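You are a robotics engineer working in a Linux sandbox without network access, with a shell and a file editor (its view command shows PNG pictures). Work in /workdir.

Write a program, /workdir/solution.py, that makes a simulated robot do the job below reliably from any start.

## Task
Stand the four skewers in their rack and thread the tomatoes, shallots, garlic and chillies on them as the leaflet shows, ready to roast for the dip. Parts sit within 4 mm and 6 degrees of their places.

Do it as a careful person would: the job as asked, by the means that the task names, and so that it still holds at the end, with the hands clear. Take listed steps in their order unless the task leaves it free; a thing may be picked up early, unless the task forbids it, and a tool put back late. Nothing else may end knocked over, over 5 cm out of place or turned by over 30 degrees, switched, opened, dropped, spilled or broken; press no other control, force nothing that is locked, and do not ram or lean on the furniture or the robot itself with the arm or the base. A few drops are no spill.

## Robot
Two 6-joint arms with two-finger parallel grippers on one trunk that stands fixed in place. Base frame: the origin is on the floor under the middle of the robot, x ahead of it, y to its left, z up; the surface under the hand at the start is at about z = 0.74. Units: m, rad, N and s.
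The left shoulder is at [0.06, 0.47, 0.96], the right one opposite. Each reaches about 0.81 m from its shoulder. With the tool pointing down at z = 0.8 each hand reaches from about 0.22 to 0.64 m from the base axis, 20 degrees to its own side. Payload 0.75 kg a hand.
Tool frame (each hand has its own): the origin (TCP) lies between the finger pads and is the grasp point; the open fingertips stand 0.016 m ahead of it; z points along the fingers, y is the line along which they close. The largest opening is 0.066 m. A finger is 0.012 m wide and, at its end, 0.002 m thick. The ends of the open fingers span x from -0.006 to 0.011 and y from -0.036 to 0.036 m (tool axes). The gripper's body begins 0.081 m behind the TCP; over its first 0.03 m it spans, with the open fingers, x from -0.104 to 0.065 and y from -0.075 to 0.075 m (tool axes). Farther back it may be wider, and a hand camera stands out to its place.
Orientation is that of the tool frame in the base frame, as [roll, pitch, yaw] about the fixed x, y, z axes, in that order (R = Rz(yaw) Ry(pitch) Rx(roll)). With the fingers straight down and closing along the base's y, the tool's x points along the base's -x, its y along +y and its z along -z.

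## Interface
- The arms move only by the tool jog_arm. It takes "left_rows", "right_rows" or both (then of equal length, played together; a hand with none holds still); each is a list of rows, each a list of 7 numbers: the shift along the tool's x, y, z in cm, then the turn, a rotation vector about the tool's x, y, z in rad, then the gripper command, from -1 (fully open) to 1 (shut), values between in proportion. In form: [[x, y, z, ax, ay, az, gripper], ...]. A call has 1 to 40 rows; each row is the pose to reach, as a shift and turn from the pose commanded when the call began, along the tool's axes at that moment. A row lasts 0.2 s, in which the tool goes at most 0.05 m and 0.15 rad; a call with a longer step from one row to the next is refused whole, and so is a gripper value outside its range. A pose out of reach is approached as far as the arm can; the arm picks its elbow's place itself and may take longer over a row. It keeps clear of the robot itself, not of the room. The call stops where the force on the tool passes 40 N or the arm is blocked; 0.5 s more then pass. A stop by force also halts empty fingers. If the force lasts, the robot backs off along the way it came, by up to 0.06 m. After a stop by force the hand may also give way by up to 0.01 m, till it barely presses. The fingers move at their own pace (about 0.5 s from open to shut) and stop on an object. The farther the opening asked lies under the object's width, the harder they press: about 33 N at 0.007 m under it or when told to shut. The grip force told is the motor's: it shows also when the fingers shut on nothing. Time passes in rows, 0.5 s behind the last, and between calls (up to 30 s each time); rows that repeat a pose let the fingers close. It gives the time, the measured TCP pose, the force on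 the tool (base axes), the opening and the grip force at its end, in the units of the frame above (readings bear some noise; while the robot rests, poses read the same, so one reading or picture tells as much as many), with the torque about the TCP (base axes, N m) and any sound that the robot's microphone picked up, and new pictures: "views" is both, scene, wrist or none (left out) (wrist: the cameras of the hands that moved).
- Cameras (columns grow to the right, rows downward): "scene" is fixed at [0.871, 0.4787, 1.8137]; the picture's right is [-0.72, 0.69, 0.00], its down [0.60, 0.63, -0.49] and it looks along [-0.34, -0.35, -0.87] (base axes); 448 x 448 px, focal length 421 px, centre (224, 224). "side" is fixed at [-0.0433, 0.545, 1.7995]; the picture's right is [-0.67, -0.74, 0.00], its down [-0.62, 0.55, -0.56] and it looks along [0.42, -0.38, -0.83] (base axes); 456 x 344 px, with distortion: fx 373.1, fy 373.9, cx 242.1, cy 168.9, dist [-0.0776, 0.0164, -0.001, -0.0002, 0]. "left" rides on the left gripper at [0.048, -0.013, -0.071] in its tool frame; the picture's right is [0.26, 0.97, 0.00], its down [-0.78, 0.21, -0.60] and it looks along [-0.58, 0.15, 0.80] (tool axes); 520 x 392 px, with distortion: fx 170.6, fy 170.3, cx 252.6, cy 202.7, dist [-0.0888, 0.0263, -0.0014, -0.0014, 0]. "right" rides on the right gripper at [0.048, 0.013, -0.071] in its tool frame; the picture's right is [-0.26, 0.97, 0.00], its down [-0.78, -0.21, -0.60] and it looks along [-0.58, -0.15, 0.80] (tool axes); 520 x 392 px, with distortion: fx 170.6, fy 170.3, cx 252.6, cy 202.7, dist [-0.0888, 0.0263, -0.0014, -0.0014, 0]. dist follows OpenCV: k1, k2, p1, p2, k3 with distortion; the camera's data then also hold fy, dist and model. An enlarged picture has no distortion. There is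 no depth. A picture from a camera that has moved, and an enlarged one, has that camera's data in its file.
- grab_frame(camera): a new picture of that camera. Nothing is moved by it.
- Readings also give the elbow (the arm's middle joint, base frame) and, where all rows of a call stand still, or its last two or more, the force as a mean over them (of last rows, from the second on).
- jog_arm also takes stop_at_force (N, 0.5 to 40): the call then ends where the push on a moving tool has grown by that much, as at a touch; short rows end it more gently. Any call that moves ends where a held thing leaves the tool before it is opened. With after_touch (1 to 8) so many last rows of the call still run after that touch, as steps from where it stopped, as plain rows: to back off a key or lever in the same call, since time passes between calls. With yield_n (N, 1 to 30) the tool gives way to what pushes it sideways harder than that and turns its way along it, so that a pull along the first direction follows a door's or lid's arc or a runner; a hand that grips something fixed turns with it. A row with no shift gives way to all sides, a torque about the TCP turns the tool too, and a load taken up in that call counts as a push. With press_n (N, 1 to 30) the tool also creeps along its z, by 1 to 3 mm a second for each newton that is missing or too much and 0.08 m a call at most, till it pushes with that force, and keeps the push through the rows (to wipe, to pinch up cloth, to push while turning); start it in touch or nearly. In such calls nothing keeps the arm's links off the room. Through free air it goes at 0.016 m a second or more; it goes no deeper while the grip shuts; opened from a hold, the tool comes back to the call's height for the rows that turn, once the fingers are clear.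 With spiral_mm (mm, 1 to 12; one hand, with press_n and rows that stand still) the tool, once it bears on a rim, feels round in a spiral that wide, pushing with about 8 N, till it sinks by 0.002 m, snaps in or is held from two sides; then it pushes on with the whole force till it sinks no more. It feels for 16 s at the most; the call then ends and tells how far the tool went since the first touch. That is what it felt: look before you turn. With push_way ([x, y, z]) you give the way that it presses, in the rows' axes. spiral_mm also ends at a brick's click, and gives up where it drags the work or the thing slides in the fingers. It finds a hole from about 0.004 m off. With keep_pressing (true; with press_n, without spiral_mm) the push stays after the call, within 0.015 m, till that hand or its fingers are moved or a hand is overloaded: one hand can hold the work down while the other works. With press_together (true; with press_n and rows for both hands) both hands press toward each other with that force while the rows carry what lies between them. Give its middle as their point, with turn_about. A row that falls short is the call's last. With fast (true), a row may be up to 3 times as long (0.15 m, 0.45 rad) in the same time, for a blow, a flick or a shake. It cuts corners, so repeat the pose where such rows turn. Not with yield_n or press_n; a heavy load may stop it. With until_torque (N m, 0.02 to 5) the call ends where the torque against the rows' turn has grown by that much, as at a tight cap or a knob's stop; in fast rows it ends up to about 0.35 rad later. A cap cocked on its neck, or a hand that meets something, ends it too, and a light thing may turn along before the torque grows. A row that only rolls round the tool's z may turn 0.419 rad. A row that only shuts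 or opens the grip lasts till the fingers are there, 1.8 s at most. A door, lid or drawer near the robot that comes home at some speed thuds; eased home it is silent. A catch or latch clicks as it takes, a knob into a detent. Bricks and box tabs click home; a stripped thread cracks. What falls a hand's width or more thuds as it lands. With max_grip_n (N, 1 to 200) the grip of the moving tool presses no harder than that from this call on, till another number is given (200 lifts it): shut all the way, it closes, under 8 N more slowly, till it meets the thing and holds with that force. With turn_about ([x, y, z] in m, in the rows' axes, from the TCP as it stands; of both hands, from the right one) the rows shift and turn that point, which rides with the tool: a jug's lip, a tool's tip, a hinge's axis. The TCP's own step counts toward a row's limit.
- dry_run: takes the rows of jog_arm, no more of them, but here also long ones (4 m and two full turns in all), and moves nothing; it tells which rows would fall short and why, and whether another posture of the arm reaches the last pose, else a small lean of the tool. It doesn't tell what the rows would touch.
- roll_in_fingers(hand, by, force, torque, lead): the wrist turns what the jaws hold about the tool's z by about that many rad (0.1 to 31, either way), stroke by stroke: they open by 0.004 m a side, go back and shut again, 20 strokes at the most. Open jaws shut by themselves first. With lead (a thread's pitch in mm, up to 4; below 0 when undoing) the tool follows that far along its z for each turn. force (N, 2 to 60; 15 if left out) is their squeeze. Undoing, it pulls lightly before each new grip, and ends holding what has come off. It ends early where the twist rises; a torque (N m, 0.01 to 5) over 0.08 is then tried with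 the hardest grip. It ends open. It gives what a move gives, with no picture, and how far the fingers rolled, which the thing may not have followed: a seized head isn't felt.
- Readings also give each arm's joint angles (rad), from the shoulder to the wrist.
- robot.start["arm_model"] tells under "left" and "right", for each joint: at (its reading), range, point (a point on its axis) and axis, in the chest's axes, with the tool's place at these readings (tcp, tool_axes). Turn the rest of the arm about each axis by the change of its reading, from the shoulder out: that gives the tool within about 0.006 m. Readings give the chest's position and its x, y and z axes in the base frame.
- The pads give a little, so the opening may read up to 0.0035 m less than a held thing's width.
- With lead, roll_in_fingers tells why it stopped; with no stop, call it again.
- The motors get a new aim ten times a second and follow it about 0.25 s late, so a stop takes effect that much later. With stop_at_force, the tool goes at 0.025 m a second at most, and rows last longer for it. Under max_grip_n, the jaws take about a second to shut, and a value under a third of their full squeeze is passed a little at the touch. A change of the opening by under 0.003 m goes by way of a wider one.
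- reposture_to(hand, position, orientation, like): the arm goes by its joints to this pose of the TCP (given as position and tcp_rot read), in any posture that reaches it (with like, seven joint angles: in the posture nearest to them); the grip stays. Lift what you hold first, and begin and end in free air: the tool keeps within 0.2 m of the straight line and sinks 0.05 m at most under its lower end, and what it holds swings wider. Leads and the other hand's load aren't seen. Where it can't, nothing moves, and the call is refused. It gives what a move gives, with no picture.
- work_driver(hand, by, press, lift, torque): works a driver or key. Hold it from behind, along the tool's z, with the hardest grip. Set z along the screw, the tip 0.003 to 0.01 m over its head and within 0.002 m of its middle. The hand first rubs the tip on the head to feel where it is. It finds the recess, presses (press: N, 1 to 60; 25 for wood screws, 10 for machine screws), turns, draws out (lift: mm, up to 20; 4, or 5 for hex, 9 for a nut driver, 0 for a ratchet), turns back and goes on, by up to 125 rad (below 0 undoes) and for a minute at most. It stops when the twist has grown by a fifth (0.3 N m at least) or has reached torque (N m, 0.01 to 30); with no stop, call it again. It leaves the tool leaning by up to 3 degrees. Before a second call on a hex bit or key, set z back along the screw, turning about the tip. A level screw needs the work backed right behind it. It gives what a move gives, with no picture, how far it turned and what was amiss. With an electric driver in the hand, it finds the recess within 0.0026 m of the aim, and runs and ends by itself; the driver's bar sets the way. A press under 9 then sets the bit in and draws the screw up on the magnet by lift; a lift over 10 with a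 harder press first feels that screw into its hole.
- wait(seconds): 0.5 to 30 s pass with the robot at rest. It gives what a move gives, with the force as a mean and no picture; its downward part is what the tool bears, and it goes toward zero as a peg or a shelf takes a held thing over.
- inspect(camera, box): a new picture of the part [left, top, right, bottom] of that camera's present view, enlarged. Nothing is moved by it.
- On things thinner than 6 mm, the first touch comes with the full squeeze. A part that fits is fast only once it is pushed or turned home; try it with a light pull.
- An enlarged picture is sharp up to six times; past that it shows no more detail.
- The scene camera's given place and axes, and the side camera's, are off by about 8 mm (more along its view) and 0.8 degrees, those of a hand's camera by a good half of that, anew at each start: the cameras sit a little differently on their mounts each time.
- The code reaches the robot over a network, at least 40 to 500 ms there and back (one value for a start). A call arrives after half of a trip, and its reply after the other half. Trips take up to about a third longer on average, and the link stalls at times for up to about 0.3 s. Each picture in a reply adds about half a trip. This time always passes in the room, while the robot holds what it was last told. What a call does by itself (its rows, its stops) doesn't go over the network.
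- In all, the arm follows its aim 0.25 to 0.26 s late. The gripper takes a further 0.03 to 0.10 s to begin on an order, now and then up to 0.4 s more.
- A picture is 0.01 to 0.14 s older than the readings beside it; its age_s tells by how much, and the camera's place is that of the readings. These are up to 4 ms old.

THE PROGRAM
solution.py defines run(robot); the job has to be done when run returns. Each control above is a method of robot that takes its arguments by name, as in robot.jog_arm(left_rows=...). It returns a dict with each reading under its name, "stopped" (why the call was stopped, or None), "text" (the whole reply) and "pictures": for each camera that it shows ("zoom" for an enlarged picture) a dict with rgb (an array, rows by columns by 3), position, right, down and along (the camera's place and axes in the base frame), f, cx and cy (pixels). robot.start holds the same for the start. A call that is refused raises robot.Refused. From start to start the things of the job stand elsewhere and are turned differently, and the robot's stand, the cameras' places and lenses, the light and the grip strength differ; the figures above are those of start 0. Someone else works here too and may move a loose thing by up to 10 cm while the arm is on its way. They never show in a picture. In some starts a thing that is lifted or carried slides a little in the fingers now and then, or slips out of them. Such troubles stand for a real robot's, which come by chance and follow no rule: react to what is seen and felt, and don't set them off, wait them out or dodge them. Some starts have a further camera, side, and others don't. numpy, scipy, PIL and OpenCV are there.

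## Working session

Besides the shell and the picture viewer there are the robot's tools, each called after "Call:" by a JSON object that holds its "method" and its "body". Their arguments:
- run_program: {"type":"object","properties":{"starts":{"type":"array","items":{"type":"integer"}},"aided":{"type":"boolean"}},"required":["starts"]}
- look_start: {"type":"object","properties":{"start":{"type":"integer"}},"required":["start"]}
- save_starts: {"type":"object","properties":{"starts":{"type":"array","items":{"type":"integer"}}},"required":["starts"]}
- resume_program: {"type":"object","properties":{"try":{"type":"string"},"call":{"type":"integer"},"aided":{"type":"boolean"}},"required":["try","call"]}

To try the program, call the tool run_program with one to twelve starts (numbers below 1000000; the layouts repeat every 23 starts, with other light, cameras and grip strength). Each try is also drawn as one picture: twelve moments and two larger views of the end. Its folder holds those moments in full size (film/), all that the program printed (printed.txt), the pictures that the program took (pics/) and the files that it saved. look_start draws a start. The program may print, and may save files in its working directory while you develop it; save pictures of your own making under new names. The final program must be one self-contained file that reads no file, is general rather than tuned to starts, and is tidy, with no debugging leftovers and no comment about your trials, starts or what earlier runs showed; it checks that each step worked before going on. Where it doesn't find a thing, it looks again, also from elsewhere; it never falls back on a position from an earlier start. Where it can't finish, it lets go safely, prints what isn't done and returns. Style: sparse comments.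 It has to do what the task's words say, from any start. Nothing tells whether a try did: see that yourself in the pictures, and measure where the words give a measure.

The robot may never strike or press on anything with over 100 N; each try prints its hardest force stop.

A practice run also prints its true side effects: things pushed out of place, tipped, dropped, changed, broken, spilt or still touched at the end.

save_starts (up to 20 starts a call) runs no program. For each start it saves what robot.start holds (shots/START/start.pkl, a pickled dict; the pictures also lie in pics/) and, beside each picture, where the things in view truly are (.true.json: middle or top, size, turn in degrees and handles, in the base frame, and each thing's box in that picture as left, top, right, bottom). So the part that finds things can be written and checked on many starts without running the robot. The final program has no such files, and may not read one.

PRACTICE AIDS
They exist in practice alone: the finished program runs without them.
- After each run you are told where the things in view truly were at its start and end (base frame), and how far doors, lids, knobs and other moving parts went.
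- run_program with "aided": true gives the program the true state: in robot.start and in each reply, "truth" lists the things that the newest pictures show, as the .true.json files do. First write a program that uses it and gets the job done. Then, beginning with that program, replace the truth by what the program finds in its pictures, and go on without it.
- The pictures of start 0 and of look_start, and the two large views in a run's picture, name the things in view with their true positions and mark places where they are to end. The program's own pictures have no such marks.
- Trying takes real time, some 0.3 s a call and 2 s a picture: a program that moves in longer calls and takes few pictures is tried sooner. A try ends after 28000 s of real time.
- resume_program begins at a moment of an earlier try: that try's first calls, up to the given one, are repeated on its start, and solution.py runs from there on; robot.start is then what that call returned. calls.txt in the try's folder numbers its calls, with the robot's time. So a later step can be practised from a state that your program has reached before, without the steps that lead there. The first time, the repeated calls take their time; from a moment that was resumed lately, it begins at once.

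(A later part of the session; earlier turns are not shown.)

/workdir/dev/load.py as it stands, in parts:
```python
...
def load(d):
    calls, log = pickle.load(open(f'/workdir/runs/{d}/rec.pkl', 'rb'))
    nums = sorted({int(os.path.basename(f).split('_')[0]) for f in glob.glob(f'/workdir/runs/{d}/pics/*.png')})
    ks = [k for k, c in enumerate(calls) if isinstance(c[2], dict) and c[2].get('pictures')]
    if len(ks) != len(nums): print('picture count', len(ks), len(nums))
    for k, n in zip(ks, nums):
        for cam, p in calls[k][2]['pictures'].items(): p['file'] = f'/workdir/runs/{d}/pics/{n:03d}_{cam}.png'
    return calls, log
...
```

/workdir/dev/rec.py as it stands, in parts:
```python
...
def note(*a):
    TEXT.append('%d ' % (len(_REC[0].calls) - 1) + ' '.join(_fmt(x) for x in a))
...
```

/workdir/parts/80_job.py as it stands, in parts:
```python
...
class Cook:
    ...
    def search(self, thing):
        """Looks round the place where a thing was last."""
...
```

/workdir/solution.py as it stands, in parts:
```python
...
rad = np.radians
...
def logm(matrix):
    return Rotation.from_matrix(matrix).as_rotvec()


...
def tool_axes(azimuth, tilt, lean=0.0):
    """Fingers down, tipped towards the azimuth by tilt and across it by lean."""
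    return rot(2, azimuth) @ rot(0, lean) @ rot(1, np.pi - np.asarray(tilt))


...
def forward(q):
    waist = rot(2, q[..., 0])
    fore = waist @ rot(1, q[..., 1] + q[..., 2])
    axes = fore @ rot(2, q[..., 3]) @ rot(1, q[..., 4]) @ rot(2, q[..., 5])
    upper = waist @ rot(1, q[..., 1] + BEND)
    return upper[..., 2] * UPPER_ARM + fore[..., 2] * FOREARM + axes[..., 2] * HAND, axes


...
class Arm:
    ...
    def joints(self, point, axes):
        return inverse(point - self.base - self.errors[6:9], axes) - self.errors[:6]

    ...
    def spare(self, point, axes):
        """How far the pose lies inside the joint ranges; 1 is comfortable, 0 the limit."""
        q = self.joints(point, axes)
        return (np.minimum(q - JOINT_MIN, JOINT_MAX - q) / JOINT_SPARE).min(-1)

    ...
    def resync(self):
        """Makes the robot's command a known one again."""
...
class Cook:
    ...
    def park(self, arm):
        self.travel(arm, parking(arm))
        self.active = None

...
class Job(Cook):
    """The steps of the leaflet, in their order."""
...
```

```bash
cd /workdir && cat > tmp/t26.py <<'E'
import pickle,sys,re,glob,collections
import numpy as np
from scipy.spatial.transform import Rotation as R
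np.set_printoptions(precision=3,suppress=True,linewidth=200)
ok=[]
for r in sorted(glob.glob('runs/01[3-7]_*')):
    calls,_=pickle.load(open(f'{r}/rec.pkl','rb'))
    for i,(n,kw,rep) in enumerate(calls):
        if n=='jog_arm' and isinstance(rep,dict):
            s='left' if 'left_rows' in kw else 'right'
            p=np.array(rep[s+'_position']); A=R.from_euler('xyz',rep[s+'_tcp_rot']).as_matrix()
            w=p-0.2*A[:,2]; m=p-0.11*A[:,2]; b=m-0.1*A[:,0]
            if "robot's body" in rep['text']: print(r[5:],i,s,'tcp',p,'wrist',w,'palm',m,'back',b,'elbow',rep[s+'_elbow'])
            else: ok.append((np.hypot(*w[:2]),np.hypot(*b[:2]),r[5:],i,s,p,w,m,b))
for k in (0,1):
  print()
  for o in sorted(ok,key=lambda o:o[k])[:10]: print(*[np.round(x,3) if not isinstance(x,str) else x for x in o])
E
python tmp/t26.py
```

```text
017_start11 105 left tcp [0.241 0.041 0.825] wrist [0.183 0.113 1.002] palm [0.209 0.081 0.922] back [0.134 0.014 0.925] elbow [0.1151, 0.3119, 1.2158]
017_start11 107 left tcp [0.242 0.044 0.805] wrist [0.185 0.116 0.983] palm [0.21  0.083 0.903] back [0.136 0.017 0.906] elbow [0.1193, 0.3018, 1.2078]
017_start11 108 left tcp [0.24  0.045 0.803] wrist [0.184 0.116 0.981] palm [0.209 0.085 0.901] back [0.134 0.018 0.904] elbow [0.119, 0.301, 1.208]
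017_start11 111 left tcp [0.239 0.045 0.803] wrist [0.184 0.116 0.981] palm [0.209 0.084 0.901] back [0.134 0.018 0.904] elbow [0.119, 0.301, 1.208]
017_start11 112 left tcp [0.239 0.045 0.804] wrist [0.184 0.116 0.982] palm [0.209 0.084 0.902] back [0.134 0.018 0.905] elbow [0.119, 0.3022, 1.2089]
017_start11 128 left tcp [0.238 0.047 0.803] wrist [0.182 0.114 0.983] palm [0.207 0.084 0.902] back [0.132 0.018 0.903] elbow [0.118, 0.3009, 1.2079]
017_start8 173 right tcp [0.228 0.016 0.84 ] wrist [0.088 0.018 0.984] palm [0.151 0.017 0.919] back [0.079 0.02  0.85 ] elbow [0.074, -0.231, 1.15]
017_start8 408 left tcp [0.291 0.126 0.781] wrist [0.16  0.207 0.908] palm [0.219 0.171 0.851] back [0.271 0.256 0.85 ] elbow [0.1291, 0.2881, 1.1952]
017_start9 121 right tcp [0.289 0.03  0.826] wrist [0.15  0.082 0.961] palm [0.213 0.059 0.9  ] back [ 0.17  -0.031  0.891] elbow [0.1061, -0.191, 1.077]
017_start9 122 right tcp [0.288 0.029 0.827] wrist [0.15  0.082 0.961] palm [0.212 0.058 0.9  ] back [ 0.17  -0.032  0.892] elbow [0.1061, -0.191, 1.077]
017_start9 123 right tcp [0.289 0.034 0.83 ] wrist [0.15  0.084 0.965] palm [0.213 0.061 0.904] back [ 0.17  -0.029  0.894] elbow [0.1061, -0.191, 1.077]

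0.137 0.268 015_start14 409 left [ 0.226 -0.078  1.002] [ 0.122 -0.062  1.172] [ 0.169 -0.069  1.096] [ 0.252 -0.091  1.148]
0.142 0.272 015_start14 594 left [ 0.245 -0.01   1.004] [0.142 0.008 1.174] [ 0.189 -0.     1.098] [ 0.271 -0.022  1.15 ]
0.159 0.15 017_start9 133 right [0.27  0.046 1.036] [0.128 0.095 1.168] [0.192 0.073 1.108] [ 0.149 -0.016  1.095]
0.16 0.15 017_start9 132 right [0.269 0.045 1.026] [0.128 0.097 1.158] [0.191 0.073 1.099] [ 0.149 -0.017  1.089]
0.161 0.151 017_start9 130 right [0.269 0.045 1.027] [0.129 0.096 1.159] [0.192 0.073 1.1  ] [ 0.15  -0.017  1.09 ]
0.161 0.151 017_start9 127 right [0.269 0.045 1.03 ] [0.13  0.094 1.165] [0.193 0.072 1.104] [ 0.15  -0.018  1.094]
0.161 0.151 017_start9 128 right [0.27  0.045 1.03 ] [0.13  0.095 1.165] [0.193 0.072 1.104] [ 0.15  -0.018  1.093]
0.162 0.151 017_start9 126 right [0.268 0.043 0.966] [0.13  0.097 1.1  ] [0.192 0.072 1.04 ] [ 0.149 -0.018  1.032]
0.165 0.27 015_start5 469 left [0.243 0.045 1.002] [0.145 0.079 1.173] [0.189 0.063 1.096] [0.268 0.03  1.147]
0.167 0.277 017_start8 169 right [ 0.303 -0.009  0.782] [ 0.159 -0.051  0.914] [ 0.224 -0.032  0.855] [ 0.244 -0.13   0.846]

0.172 0.103 017_start11 100 left [0.216 0.011 0.818] [0.172 0.005 1.013] [0.192 0.008 0.925] [ 0.1   -0.025  0.903]
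0.174 0.106 017_start11 132 left [0.219 0.014 0.856] [0.174 0.006 1.051] [0.195 0.01  0.963] [ 0.103 -0.024  0.94 ]
0.176 0.107 017_start11 116 left [0.221 0.016 0.854] [0.176 0.007 1.049] [0.196 0.011 0.961] [ 0.105 -0.023  0.939]
0.214 0.132 017_start11 129 left [0.237 0.047 0.804] [0.181 0.114 0.983] [0.206 0.084 0.902] [0.131 0.018 0.903]
0.213 0.132 017_start11 130 left [0.237 0.052 0.839] [0.181 0.113 1.021] [0.206 0.085 0.939] [0.131 0.02  0.938]
0.213 0.133 017_start11 131 left [0.238 0.055 0.883] [0.18  0.113 1.066] [0.206 0.087 0.984] [0.131 0.021 0.981]
0.214 0.133 017_start11 126 left [0.238 0.048 0.82 ] [0.181 0.115 1.   ] [0.207 0.085 0.919] [0.132 0.019 0.92 ]
0.214 0.133 017_start11 124 left [0.239 0.049 0.821] [0.181 0.115 1.001] [0.207 0.085 0.92 ] [0.132 0.019 0.92 ]
0.214 0.133 017_start11 127 left [0.239 0.047 0.803] [0.182 0.114 0.983] [0.207 0.084 0.902] [0.132 0.018 0.902]
0.214 0.133 017_start11 125 left [0.239 0.05  0.82 ] [0.181 0.115 1.   ] [0.207 0.086 0.919] [0.132 0.019 0.919]
```

View /workdir/start0/pics/000_scene.png

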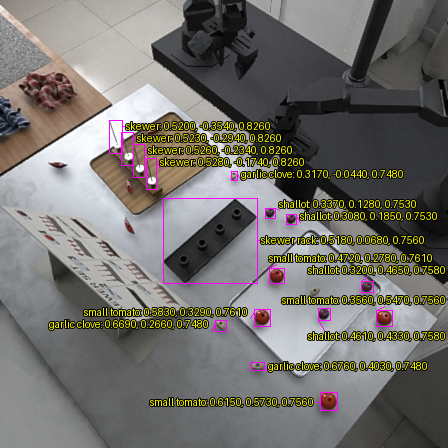

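```bash
cd /workdir && cat > dev/exp2.py <<'E'

def _exp(self):
    import re
    rng = np.random.default_rng(0)
    out = []
    for arm in self.arms: arm.resync()
    for arm in self.arms:
        self.park(arm)
    for arm in self.arms:
        p0, a0 = forward(arm.sent)
        n = 0
        while n < 220:
            axes = tool_axes(rng.uniform(0, 6.28), rad(rng.uniform(-30, 50)), rad(rng.uniform(-48, 48)) * (n % 2))
            x, y = rng.uniform(0.21, 0.34), rng.uniform(-0.3, 0.45)
            pts = np.c_[np.full(30, x), np.full(30, y), np.linspace(0.96, 0.74, 30)]
            if arm.spare(pts, axes).min() < 0.5 or np.abs(np.diff(arm.joints(pts, axes), axis=0)).max() > 0.3: continue
            n += 1
            q = np.r_[np.linspace(arm.sent, arm.joints(pts[0] + [0.05, 0, 0.05], axes), 11)[1:], arm.joints(pts, axes)]
            P, A = forward(q)
            rows = np.c_[100 * (P - p0) @ a0, logm(a0.T @ A), np.zeros(len(q))]
            try:
                r = arm.robot.dry_run(**{arm.side + '_rows': rows.tolist()})
                out.append((arm.side, P + arm.base, A, q, r['text']))
            except arm.robot.Refused as e:
                note('refused', e)
    _pk.dump(out, open('probe.pkl', 'wb'))
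    print(out[0][-1][:300])
Job.run = _exp
E
cat parts/*.py dev/rec.py dev/exp2.py > solution.py
```

```text
(no output)
```

Call:
{"method": "run_program", "body": {"starts": [0], "aided": true}}

```text
start 0: the program ran to its end; ended at 76 s after 444 calls; force stops 0; side effects: none; picture: runs/018_start0/film.png
truly, at the start (base frame, m): skewer rack middle [0.518, 0.068, 0.756], turned 1.0 degrees; skewer middle [0.528, -0.174, 0.826], turned -93.0 degrees; skewer middle [0.526, -0.234, 0.826], turned -93.0 degrees; skewer middle [0.523, -0.294, 0.826], turned -93.0 degrees; skewer middle [0.52, -0.354, 0.826], turned -93.0 degrees; small tomato middle [0.356, 0.547, 0.756], turned 93.0 degrees; small tomato middle [0.615, 0.573, 0.756], turned -161.0 degrees; small tomato middle [0.583, 0.329, 0.761], turned 130.0 degrees; small tomato middle [0.472, 0.278, 0.761], turned -63.0 degrees; shallot middle [0.32, 0.465, 0.758], turned -168.0 degrees; shallot middle [0.337, 0.128, 0.753], turned 10.0 degrees; shallot middle [0.461, 0.433, 0.758], turned 179.0 degrees; shallot middle [0.308, 0.185, 0.753], turned -10.0 degrees; garlic clove middle [0.317, -0.044, 0.748], turned -136.0 degrees; garlic clove middle [0.669, 0.266, 0.748], turned -86.0 degrees; garlic clove middle [0.676, 0.403, 0.748], turned -43.0 degrees
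truly, at the end (base frame, m): skewer rack middle [0.518, 0.068, 0.756], turned 1.0 degrees; skewer middle [0.528, -0.174, 0.826], turned -93.0 degrees; skewer middle [0.526, -0.234, 0.826], turned -93.0 degrees; skewer middle [0.523, -0.294, 0.826], turned -93.0 degrees; skewer middle [0.52, -0.354, 0.826], turned -93.0 degrees; small tomato middle [0.356, 0.547, 0.756], turned 93.0 degrees; small tomato middle [0.615, 0.573, 0.756], turned -161.0 degrees; small tomato middle [0.583, 0.329, 0.761], turned 130.0 degrees; small tomato middle [0.472, 0.278, 0.761], turned -63.0 degrees; shallot middle [0.32, 0.465, 0.758], turned -168.0 degrees; shallot middle [0.337, 0.128, 0.753], turned 10.0 degrees; shallot middle [0.461, 0.433, 0.758], turned 179.0 degrees; shallot middle [0.308, 0.185, 0.753], turned -10.0 degrees; garlic clove middle [0.317, -0.044, 0.748], turned -136.0 degrees; garlic clove middle [0.669, 0.266, 0.748], turned -86.0 degrees; garlic clove middle [0.676, 0.403, 0.748], turned -43.0 degrees
left hand would fall short: row 28, 29, 30, 31, 32, 33, 34, 35, 36, 37, 38, 39, 40 (row 28: the arm would meet the robot's body; short by 0.007 m and 0.0 rad; no clear posture reaches the last pose from here)
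```

```bash
cd /workdir && cat > tmp/t27.py <<'E'
import pickle,re,numpy as np,collections
np.set_printoptions(precision=3,suppress=True,linewidth=200)
out=pickle.load(open('runs/018_start0/probe.pkl','rb'))
cnt=collections.Counter()
rows=[]
for side,P,A,q,t in out:
    m=re.search(r'\(row (\d+): ([^;]*);',t)
    cnt[m and m.group(2)]+=1
    k=int(m.group(1))-1 if m else 40
    if m and 'body' not in m.group(2): continue
    rows.append((side,P,A,q,k))
print(cnt)
pickle.dump(rows,open('tmp/probe.pkl','wb'))
L=[]
for side,P,A,q,k in rows:
    if 10<k<40:
        p,a=P[k],A[k]; w=p-0.2*a[:,2]
        L.append((p[2],side[0],p,w,p-0.11*a[:,2]-0.1*a[:,0],a[:,2],q[k][[1,2,4]]))
for l in sorted(L,key=lambda l:l[0])[::3]: print(*l[1:])
print(sum(k<=10 for *_,k in rows))
E
python tmp/t27.py
```

```text
Counter({None: 266, "the arm would meet the robot's body": 113, 'joint 6 at its end (1 is at the shoulder)': 41, 'joint 5 at its end (1 is at the shoulder)': 11, 'the arm is stretched': 7, 'joint 5, 6 at its end (1 is at the shoulder)': 2})
l [0.24  0.221 0.74 ] [0.273 0.156 0.926] [0.16  0.169 0.854] [-0.164  0.329 -0.93 ] [0.586 1.978 0.952]
l [0.233 0.14  0.748] [0.257 0.034 0.916] [0.345 0.084 0.827] [-0.121  0.528 -0.84 ] [0.819 1.508 1.379]
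r [0.314 0.135 0.755] [0.263 0.018 0.909] [0.194 0.11  0.839] [ 0.257  0.587 -0.768] [0.974 1.202 0.27 ]
r [0.233 0.091 0.763] [0.212 0.053 0.958] [0.314 0.033 0.873] [ 0.102  0.189 -0.977] [0.931 1.101 0.899]
r [ 0.227 -0.296  0.763] [ 0.226 -0.296  0.963] [ 0.325 -0.277  0.873] [ 0.006  0.001 -1.   ] [0.224 2.522 0.391]
l [0.22  0.287 0.763] [0.212 0.349 0.953] [0.315 0.333 0.868] [ 0.044 -0.306 -0.951] [0.197 2.685 0.214]
l [0.232 0.325 0.77 ] [0.204 0.27  0.961] [0.311 0.261 0.879] [ 0.137  0.277 -0.951] [0.244 2.5   0.608]
r [ 0.259 -0.239  0.778] [ 0.207 -0.122  0.932] [ 0.318 -0.127  0.856] [ 0.261 -0.584 -0.769] [0.566 1.988 1.161]
r [0.216 0.1   0.778] [0.294 0.031 0.949] [0.317 0.143 0.878] [-0.391  0.346 -0.853] [0.98  1.037 1.045]
l [0.248 0.096 0.786] [0.169 0.094 0.969] [0.113 0.092 0.847] [ 0.393  0.011 -0.919] [0.496 1.931 0.709]
l [0.269 0.032 0.786] [0.181 0.042 0.965] [ 0.298 -0.011  0.925] [ 0.44  -0.05  -0.896] [0.627 1.688 0.751]
l [0.274 0.442 0.793] [0.23  0.418 0.987] [0.164 0.383 0.875] [ 0.216  0.116 -0.969] [-0.012  2.735  0.298]
l [0.268 0.025 0.793] [ 0.161 -0.069  0.934] [0.262 0.02  0.942] [ 0.532  0.469 -0.705] [0.989 1.073 1.559]
r [ 0.248 -0.055  0.793] [0.216 0.008 0.98 ] [0.189 0.064 0.861] [ 0.157 -0.314 -0.936] [0.751 1.377 1.284]
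l [0.235 0.437 0.801] [0.243 0.441 1.   ] [0.149 0.396 0.915] [-0.039 -0.019 -0.999] [-0.063  2.702  0.538]
r [ 0.232 -0.115  0.801] [ 0.245 -0.143  0.998] [ 0.28  -0.22   0.894] [-0.064  0.142 -0.988] [0.388 1.993 0.678]
l [0.235 0.285 0.801] [0.234 0.269 1.   ] [0.266 0.371 0.918] [ 0.006  0.082 -0.997] [0.136 2.417 0.65 ]
l [ 0.241 -0.097  0.808] [0.274 0.05  0.94 ] [0.181 0.034 0.844] [-0.165 -0.736 -0.657] [0.748 1.552 0.514]
l [0.229 0.353 0.808] [0.237 0.275 0.993] [0.224 0.402 0.948] [-0.038  0.386 -0.922] [0.153 2.434 0.902]
r [ 0.225 -0.242  0.808] [ 0.187 -0.264  1.003] [ 0.288 -0.204  0.937] [ 0.186  0.112 -0.976] [0.068 2.501 0.39 ]
l [0.228 0.301 0.808] [0.187 0.268 1.001] [0.281 0.343 0.941] [ 0.207  0.165 -0.964] [0.068 2.515 0.64 ]
r [ 0.293 -0.259  0.808] [ 0.156 -0.299  0.948] [ 0.161 -0.206  0.851] [ 0.685  0.2   -0.7  ] [0.223 2.676 0.64 ]
l [0.249 0.022 0.816] [ 0.152 -0.078  0.96 ] [ 0.281 -0.075  0.924] [ 0.483  0.498 -0.72 ] [0.969 1.018 1.657]
r [ 0.251 -0.156  0.816] [ 0.152 -0.172  0.989] [ 0.193 -0.065  0.918] [ 0.494  0.079 -0.866] [0.271 2.251 0.585]
l [0.225 0.247 0.816] [0.234 0.337 0.994] [0.221 0.208 0.959] [-0.045 -0.45  -0.892] [0.049 2.589 0.46 ]
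l [0.239 0.118 0.816] [0.147 0.18  0.983] [0.247 0.092 0.962] [ 0.459 -0.308 -0.834] [0.272 2.287 0.374]
l [0.27  0.109 0.823] [0.12  0.089 0.954] [0.252 0.107 0.971] [ 0.751  0.103 -0.652] [0.523 1.956 1.02 ]
r [0.258 0.077 0.823] [0.132 0.006 0.962] [0.249 0.072 0.972] [ 0.63   0.354 -0.691] [0.728 1.499 0.686]
r [0.255 0.029 0.823] [0.121 0.084 0.962] [0.246 0.033 0.972] [ 0.667 -0.274 -0.693] [0.97  1.006 1.479]
l [ 0.214 -0.165  0.823] [ 0.218 -0.016  0.957] [ 0.275 -0.138  0.957] [-0.017 -0.742 -0.67 ] [0.82  1.328 0.308]
l [0.213 0.122 0.831] [0.207 0.115 1.031] [0.147 0.041 0.937] [ 0.027  0.033 -0.999] [0.334 1.938 0.891]
r [ 0.216 -0.191  0.831] [ 0.221 -0.282  1.009] [ 0.198 -0.329  0.885] [-0.025  0.455 -0.89 ] [0.058 2.481 0.402]
r [0.289 0.088 0.831] [0.148 0.016 0.953] [0.217 0.131 0.954] [ 0.705  0.362 -0.61 ] [0.778 1.432 0.721]
l [0.21  0.088 0.839] [0.16  0.13  1.027] [0.267 0.163 0.953] [ 0.253 -0.214 -0.943] [0.267 2.064 0.554]
r [ 0.21  -0.269  0.839] [ 0.267 -0.273  1.03 ] [ 0.212 -0.176  0.955] [-0.283  0.023 -0.959] [0.086 2.326 0.941]
l [0.235 0.371 0.846] [0.112 0.332 0.999] [0.189 0.252 0.923] [ 0.614  0.197 -0.764] [-0.162  2.829  0.803]
l [0.211 0.163 0.854] [0.103 0.095 1.008] [0.145 0.036 0.895] [ 0.538  0.339 -0.772] [0.369 1.98  1.218]
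r [0.222 0.113 0.854] [0.11  0.004 0.977] [0.079 0.103 0.892] [ 0.563  0.549 -0.617] [0.681 1.527 0.547]
0
```

```bash
cd /workdir && cat > tmp/t28.py <<'E'
import pickle,numpy as np
np.set_printoptions(precision=3,suppress=True,linewidth=200)
rows=pickle.load(open('tmp/probe.pkl','rb'))
P=[];A=[];Y=[]
for side,p,a,q,k in rows:
    for j in range(10,min(k+1,40)):
        P.append(p[j]);A.append(a[j]);Y.append(j==k)
P=np.array(P);A=np.array(A);Y=np.array(Y)
from scipy.optimize import minimize, differential_evolution
def gap(v):
    X0,Z0,cx,cz,r,wr=v
    c=P+cx*A[:,:,0]+cz*A[:,:,2]
    g=np.hypot(np.maximum(c[:,0]-X0,0),np.maximum(c[:,2]-Z0,0))-r
    w=P-0.2*A[:,:,2]
    g2=np.hypot(w[:,0],w[:,1])-wr
    return np.minimum(g,g2)
def loss(v):
    g=gap(v); return np.abs(g[Y]+0.003).clip(0,0.04).sum()+np.maximum(-g[~Y],0).clip(0,0.02).sum()*0.5
r=differential_evolution(loss,[(0.05,0.26),(0.7,0.9),(-0.05,0.05),(-0.2,0),(0,0.15),(0.05,0.2)],seed=1,maxiter=150)
print(r.x,r.fun); g=gap(r.x); print(np.sort(g[Y])); print(np.percentile(g[~Y],[0,0.1,0.5,1,2,5]))
E
python tmp/t28.py
```

```text
[ 0.159  0.824 -0.008 -0.07   0.084  0.104] 1.4480842995718757
[-0.028 -0.026 -0.025 -0.018 -0.018 -0.016 -0.014 -0.012 -0.012 -0.012 -0.011 -0.01  -0.01  -0.009 -0.009 -0.009 -0.008 -0.008 -0.007 -0.007 -0.007 -0.006 -0.006 -0.006 -0.005 -0.005 -0.005 -0.005
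 -0.004 -0.004 -0.004 -0.003 -0.003 -0.003 -0.003 -0.003 -0.003 -0.002 -0.002 -0.002 -0.001 -0.001 -0.001 -0.001 -0.    -0.    -0.     0.001  0.001  0.001  0.001  0.001  0.001  0.001  0.001  0.002
  0.002  0.002  0.002  0.003  0.003  0.003  0.003  0.003  0.004  0.004  0.004  0.004  0.005  0.005  0.005  0.005  0.005  0.005  0.005  0.005  0.006  0.006  0.006  0.007  0.007  0.007  0.007  0.007
  0.008  0.008  0.008  0.009  0.009  0.01   0.01   0.01   0.011  0.012  0.012  0.013  0.014  0.014  0.015  0.015  0.016  0.016  0.017  0.017  0.02   0.021  0.023  0.026  0.029  0.032  0.032  0.038
  0.046]
[-0.029 -0.019 -0.005  0.     0.005  0.014]
```

```bash
cd /workdir && cat > tmp/t28.py <<'E'
import pickle,numpy as np,itertools
np.set_printoptions(precision=3,suppress=True,linewidth=200)
rows=pickle.load(open('tmp/probe.pkl','rb'))
P=[];A=[];Y=[]
for side,p,a,q,k in rows:
    for j in range(10,min(k+1,40)):
        if j>=min(k,39)-1: P.append(p[j]);A.append(a[j]);Y.append(j==k)
P=np.array(P);A=np.array(A);Y=np.array(Y)
from scipy.optimize import differential_evolution
def box(*a): return np.array(list(itertools.product(*a)))/1000
H=np.r_[box((-30, 30), (-75, 75), (-125, -81)), box((-104, 0), (-24, 24), (-140, -83)),
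        box((30, 67), (-36, 36), (-115, -62)), box((-48, 48), (-48, 48), (-235, -110)), box((-15,15),(-40,40),(-60,-30,0,16))]
W=P[:,None]+H@A.transpose(0,2,1)
def gap(v):
    X0,Z0,m,wr=v
    g=np.hypot(np.maximum(W[...,0]-X0,0),np.maximum(W[...,2]-Z0,0)).min(1)-m
    w=P-0.2*A[:,:,2]
    return np.minimum(g,np.hypot(w[:,0],w[:,1])-wr)
def loss(v):
    g=gap(v); return np.abs(g[Y]+0.003).clip(0,0.04).sum()+np.maximum(-g[~Y],0).clip(0,0.02).sum()
r=differential_evolution(loss,[(0.05,0.26),(0.7,0.9),(0.001,0.08),(0.05,0.2)],seed=1,maxiter=100)
print(r.x,r.fun); g=gap(r.x); print(np.sort(g[Y])); print(np.percentile(g[~Y],[0,0.1,0.5,1,2,5]))
for i in np.flatnonzero(Y&(g>0.012)): print(g[i].round(3),P[i],P[i]-0.2*A[i,:,2],A[i,:,0],A[i,:,2])
E
python tmp/t28.py
```

```text
[0.174 0.89  0.001 0.061] 0.3994973390187647
[-0.001 -0.001 -0.001 -0.001 -0.001 -0.001 -0.001 -0.001 -0.001 -0.001 -0.001 -0.001 -0.001 -0.001 -0.001 -0.001 -0.001 -0.001 -0.001 -0.001 -0.001 -0.001 -0.001 -0.001 -0.001 -0.001 -0.001 -0.001
 -0.001 -0.001 -0.001 -0.001 -0.001 -0.001 -0.001 -0.001 -0.001 -0.001 -0.001 -0.001 -0.001 -0.001 -0.001 -0.001 -0.001 -0.001 -0.001 -0.001 -0.001 -0.001 -0.001 -0.001 -0.001 -0.001 -0.001 -0.001
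 -0.001 -0.001 -0.001 -0.001 -0.001 -0.001 -0.001 -0.001 -0.001 -0.001 -0.001 -0.001 -0.001 -0.001 -0.001 -0.001 -0.001 -0.001 -0.001 -0.001 -0.001 -0.001 -0.001 -0.001 -0.001 -0.001 -0.001 -0.001
 -0.001 -0.001 -0.001 -0.001 -0.001 -0.001 -0.001 -0.001 -0.001 -0.001 -0.001 -0.001 -0.001 -0.001 -0.001 -0.001 -0.001 -0.001 -0.001 -0.001 -0.001 -0.001 -0.001 -0.001 -0.001 -0.001  0.     0.001
  0.002]
[-0.001 -0.001 -0.001 -0.001 -0.001 -0.001]
```

```bash
cd /workdir && sed -i 's/g=np.hypot(np.maximum(W\[...,0\]-X0,0),np.maximum(W\[...,2\]-Z0,0)).min(1)-m/g=(np.hypot(np.maximum(W[...,0]-X0,0),np.maximum(W[...,2]-Z0,0))+np.minimum(np.maximum(W[...,0]-X0,W[...,2]-Z0),0)).min(1)-m/' tmp/t28.py && python tmp/t28.py
```

```text
[0.176 0.823 0.001 0.11 ] 1.3006854969970814
[-0.017 -0.014 -0.01  -0.01  -0.009 -0.009 -0.008 -0.008 -0.008 -0.007 -0.007 -0.007 -0.006 -0.006 -0.006 -0.006 -0.006 -0.005 -0.005 -0.005 -0.005 -0.005 -0.004 -0.004 -0.004 -0.004 -0.004 -0.004
 -0.003 -0.003 -0.003 -0.003 -0.003 -0.003 -0.002 -0.002 -0.002 -0.002 -0.002 -0.001 -0.001 -0.001  0.     0.     0.     0.     0.001  0.001  0.001  0.001  0.002  0.002  0.003  0.003  0.003  0.003
  0.003  0.004  0.004  0.004  0.005  0.005  0.005  0.005  0.005  0.005  0.005  0.006  0.006  0.007  0.007  0.008  0.008  0.008  0.008  0.008  0.008  0.009  0.009  0.009  0.009  0.01   0.01   0.01
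  0.011  0.011  0.011  0.011  0.011  0.011  0.011  0.012  0.012  0.012  0.013  0.013  0.013  0.014  0.014  0.014  0.015  0.015  0.015  0.015  0.016  0.016  0.019  0.02   0.022  0.023  0.024  0.025
  0.027]
[-0.022 -0.018 -0.016 -0.013 -0.007 -0.004]
0.024 [0.274 0.442 0.793] [0.23  0.418 0.987] [0.854 0.459 0.246] [ 0.216  0.116 -0.969]
0.02 [ 0.239 -0.028  0.786] [ 0.244 -0.042  0.985] [-0.301  0.951  0.074] [-0.022  0.07  -0.997]
0.015 [0.235 0.347 0.816] [0.169 0.28  0.992] [-0.615 -0.633 -0.471] [ 0.328  0.338 -0.882]
0.016 [0.235 0.285 0.801] [0.234 0.269 1.   ] [-0.314 -0.946 -0.08 ] [ 0.006  0.082 -0.997]
0.019 [0.239 0.267 0.77 ] [0.244 0.309 0.966] [ 0.112  0.971 -0.21 ] [-0.024 -0.208 -0.978]
0.016 [0.235 0.275 0.786] [0.248 0.18  0.961] [-0.124  0.868  0.481] [-0.068  0.476 -0.877]
0.015 [0.234 0.365 0.808] [0.217 0.298 0.996] [-0.235 -0.909 -0.344] [ 0.086  0.333 -0.939]
0.014 [0.225 0.277 0.846] [0.131 0.177 0.992] [-0.641  0.76   0.112] [ 0.466  0.501 -0.73 ]
0.013 [0.228 0.301 0.808] [0.187 0.268 1.001] [-0.755 -0.601 -0.264] [ 0.207  0.165 -0.964]
0.015 [0.252 0.167 0.755] [0.258 0.184 0.954] [ 0.339  0.937 -0.088] [-0.03  -0.083 -0.996]
0.025 [0.283 0.432 0.823] [0.215 0.367 1.   ] [0.909 0.125 0.398] [ 0.341  0.325 -0.882]
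0.013 [0.309 0.102 0.763] [0.248 0.061 0.949] [0.771 0.519 0.367] [ 0.305  0.205 -0.93 ]
0.027 [0.235 0.437 0.801] [0.243 0.441 1.   ] [ 0.9    0.434 -0.044] [-0.039 -0.019 -0.999]
0.022 [0.235 0.371 0.846] [0.112 0.332 0.999] [-0.217  0.973  0.076] [ 0.614  0.197 -0.764]
0.015 [ 0.233 -0.01   0.801] [ 0.233 -0.017  1.001] [ 0.109 -0.993 -0.036] [-0.001  0.036 -0.999]
0.023 [ 0.251 -0.156  0.816] [ 0.152 -0.172  0.989] [ 0.04  -0.997 -0.068] [ 0.494  0.079 -0.866]
0.013 [0.314 0.135 0.755] [0.263 0.018 0.909] [ 0.919 -0.395  0.006] [ 0.257  0.587 -0.768]
0.014 [ 0.228 -0.048  0.801] [ 0.212 -0.061  1.   ] [-0.775 -0.624 -0.101] [ 0.079  0.063 -0.995]
0.014 [ 0.225 -0.242  0.808] [ 0.187 -0.264  1.003] [-0.837 -0.502 -0.217] [ 0.186  0.112 -0.976]
```

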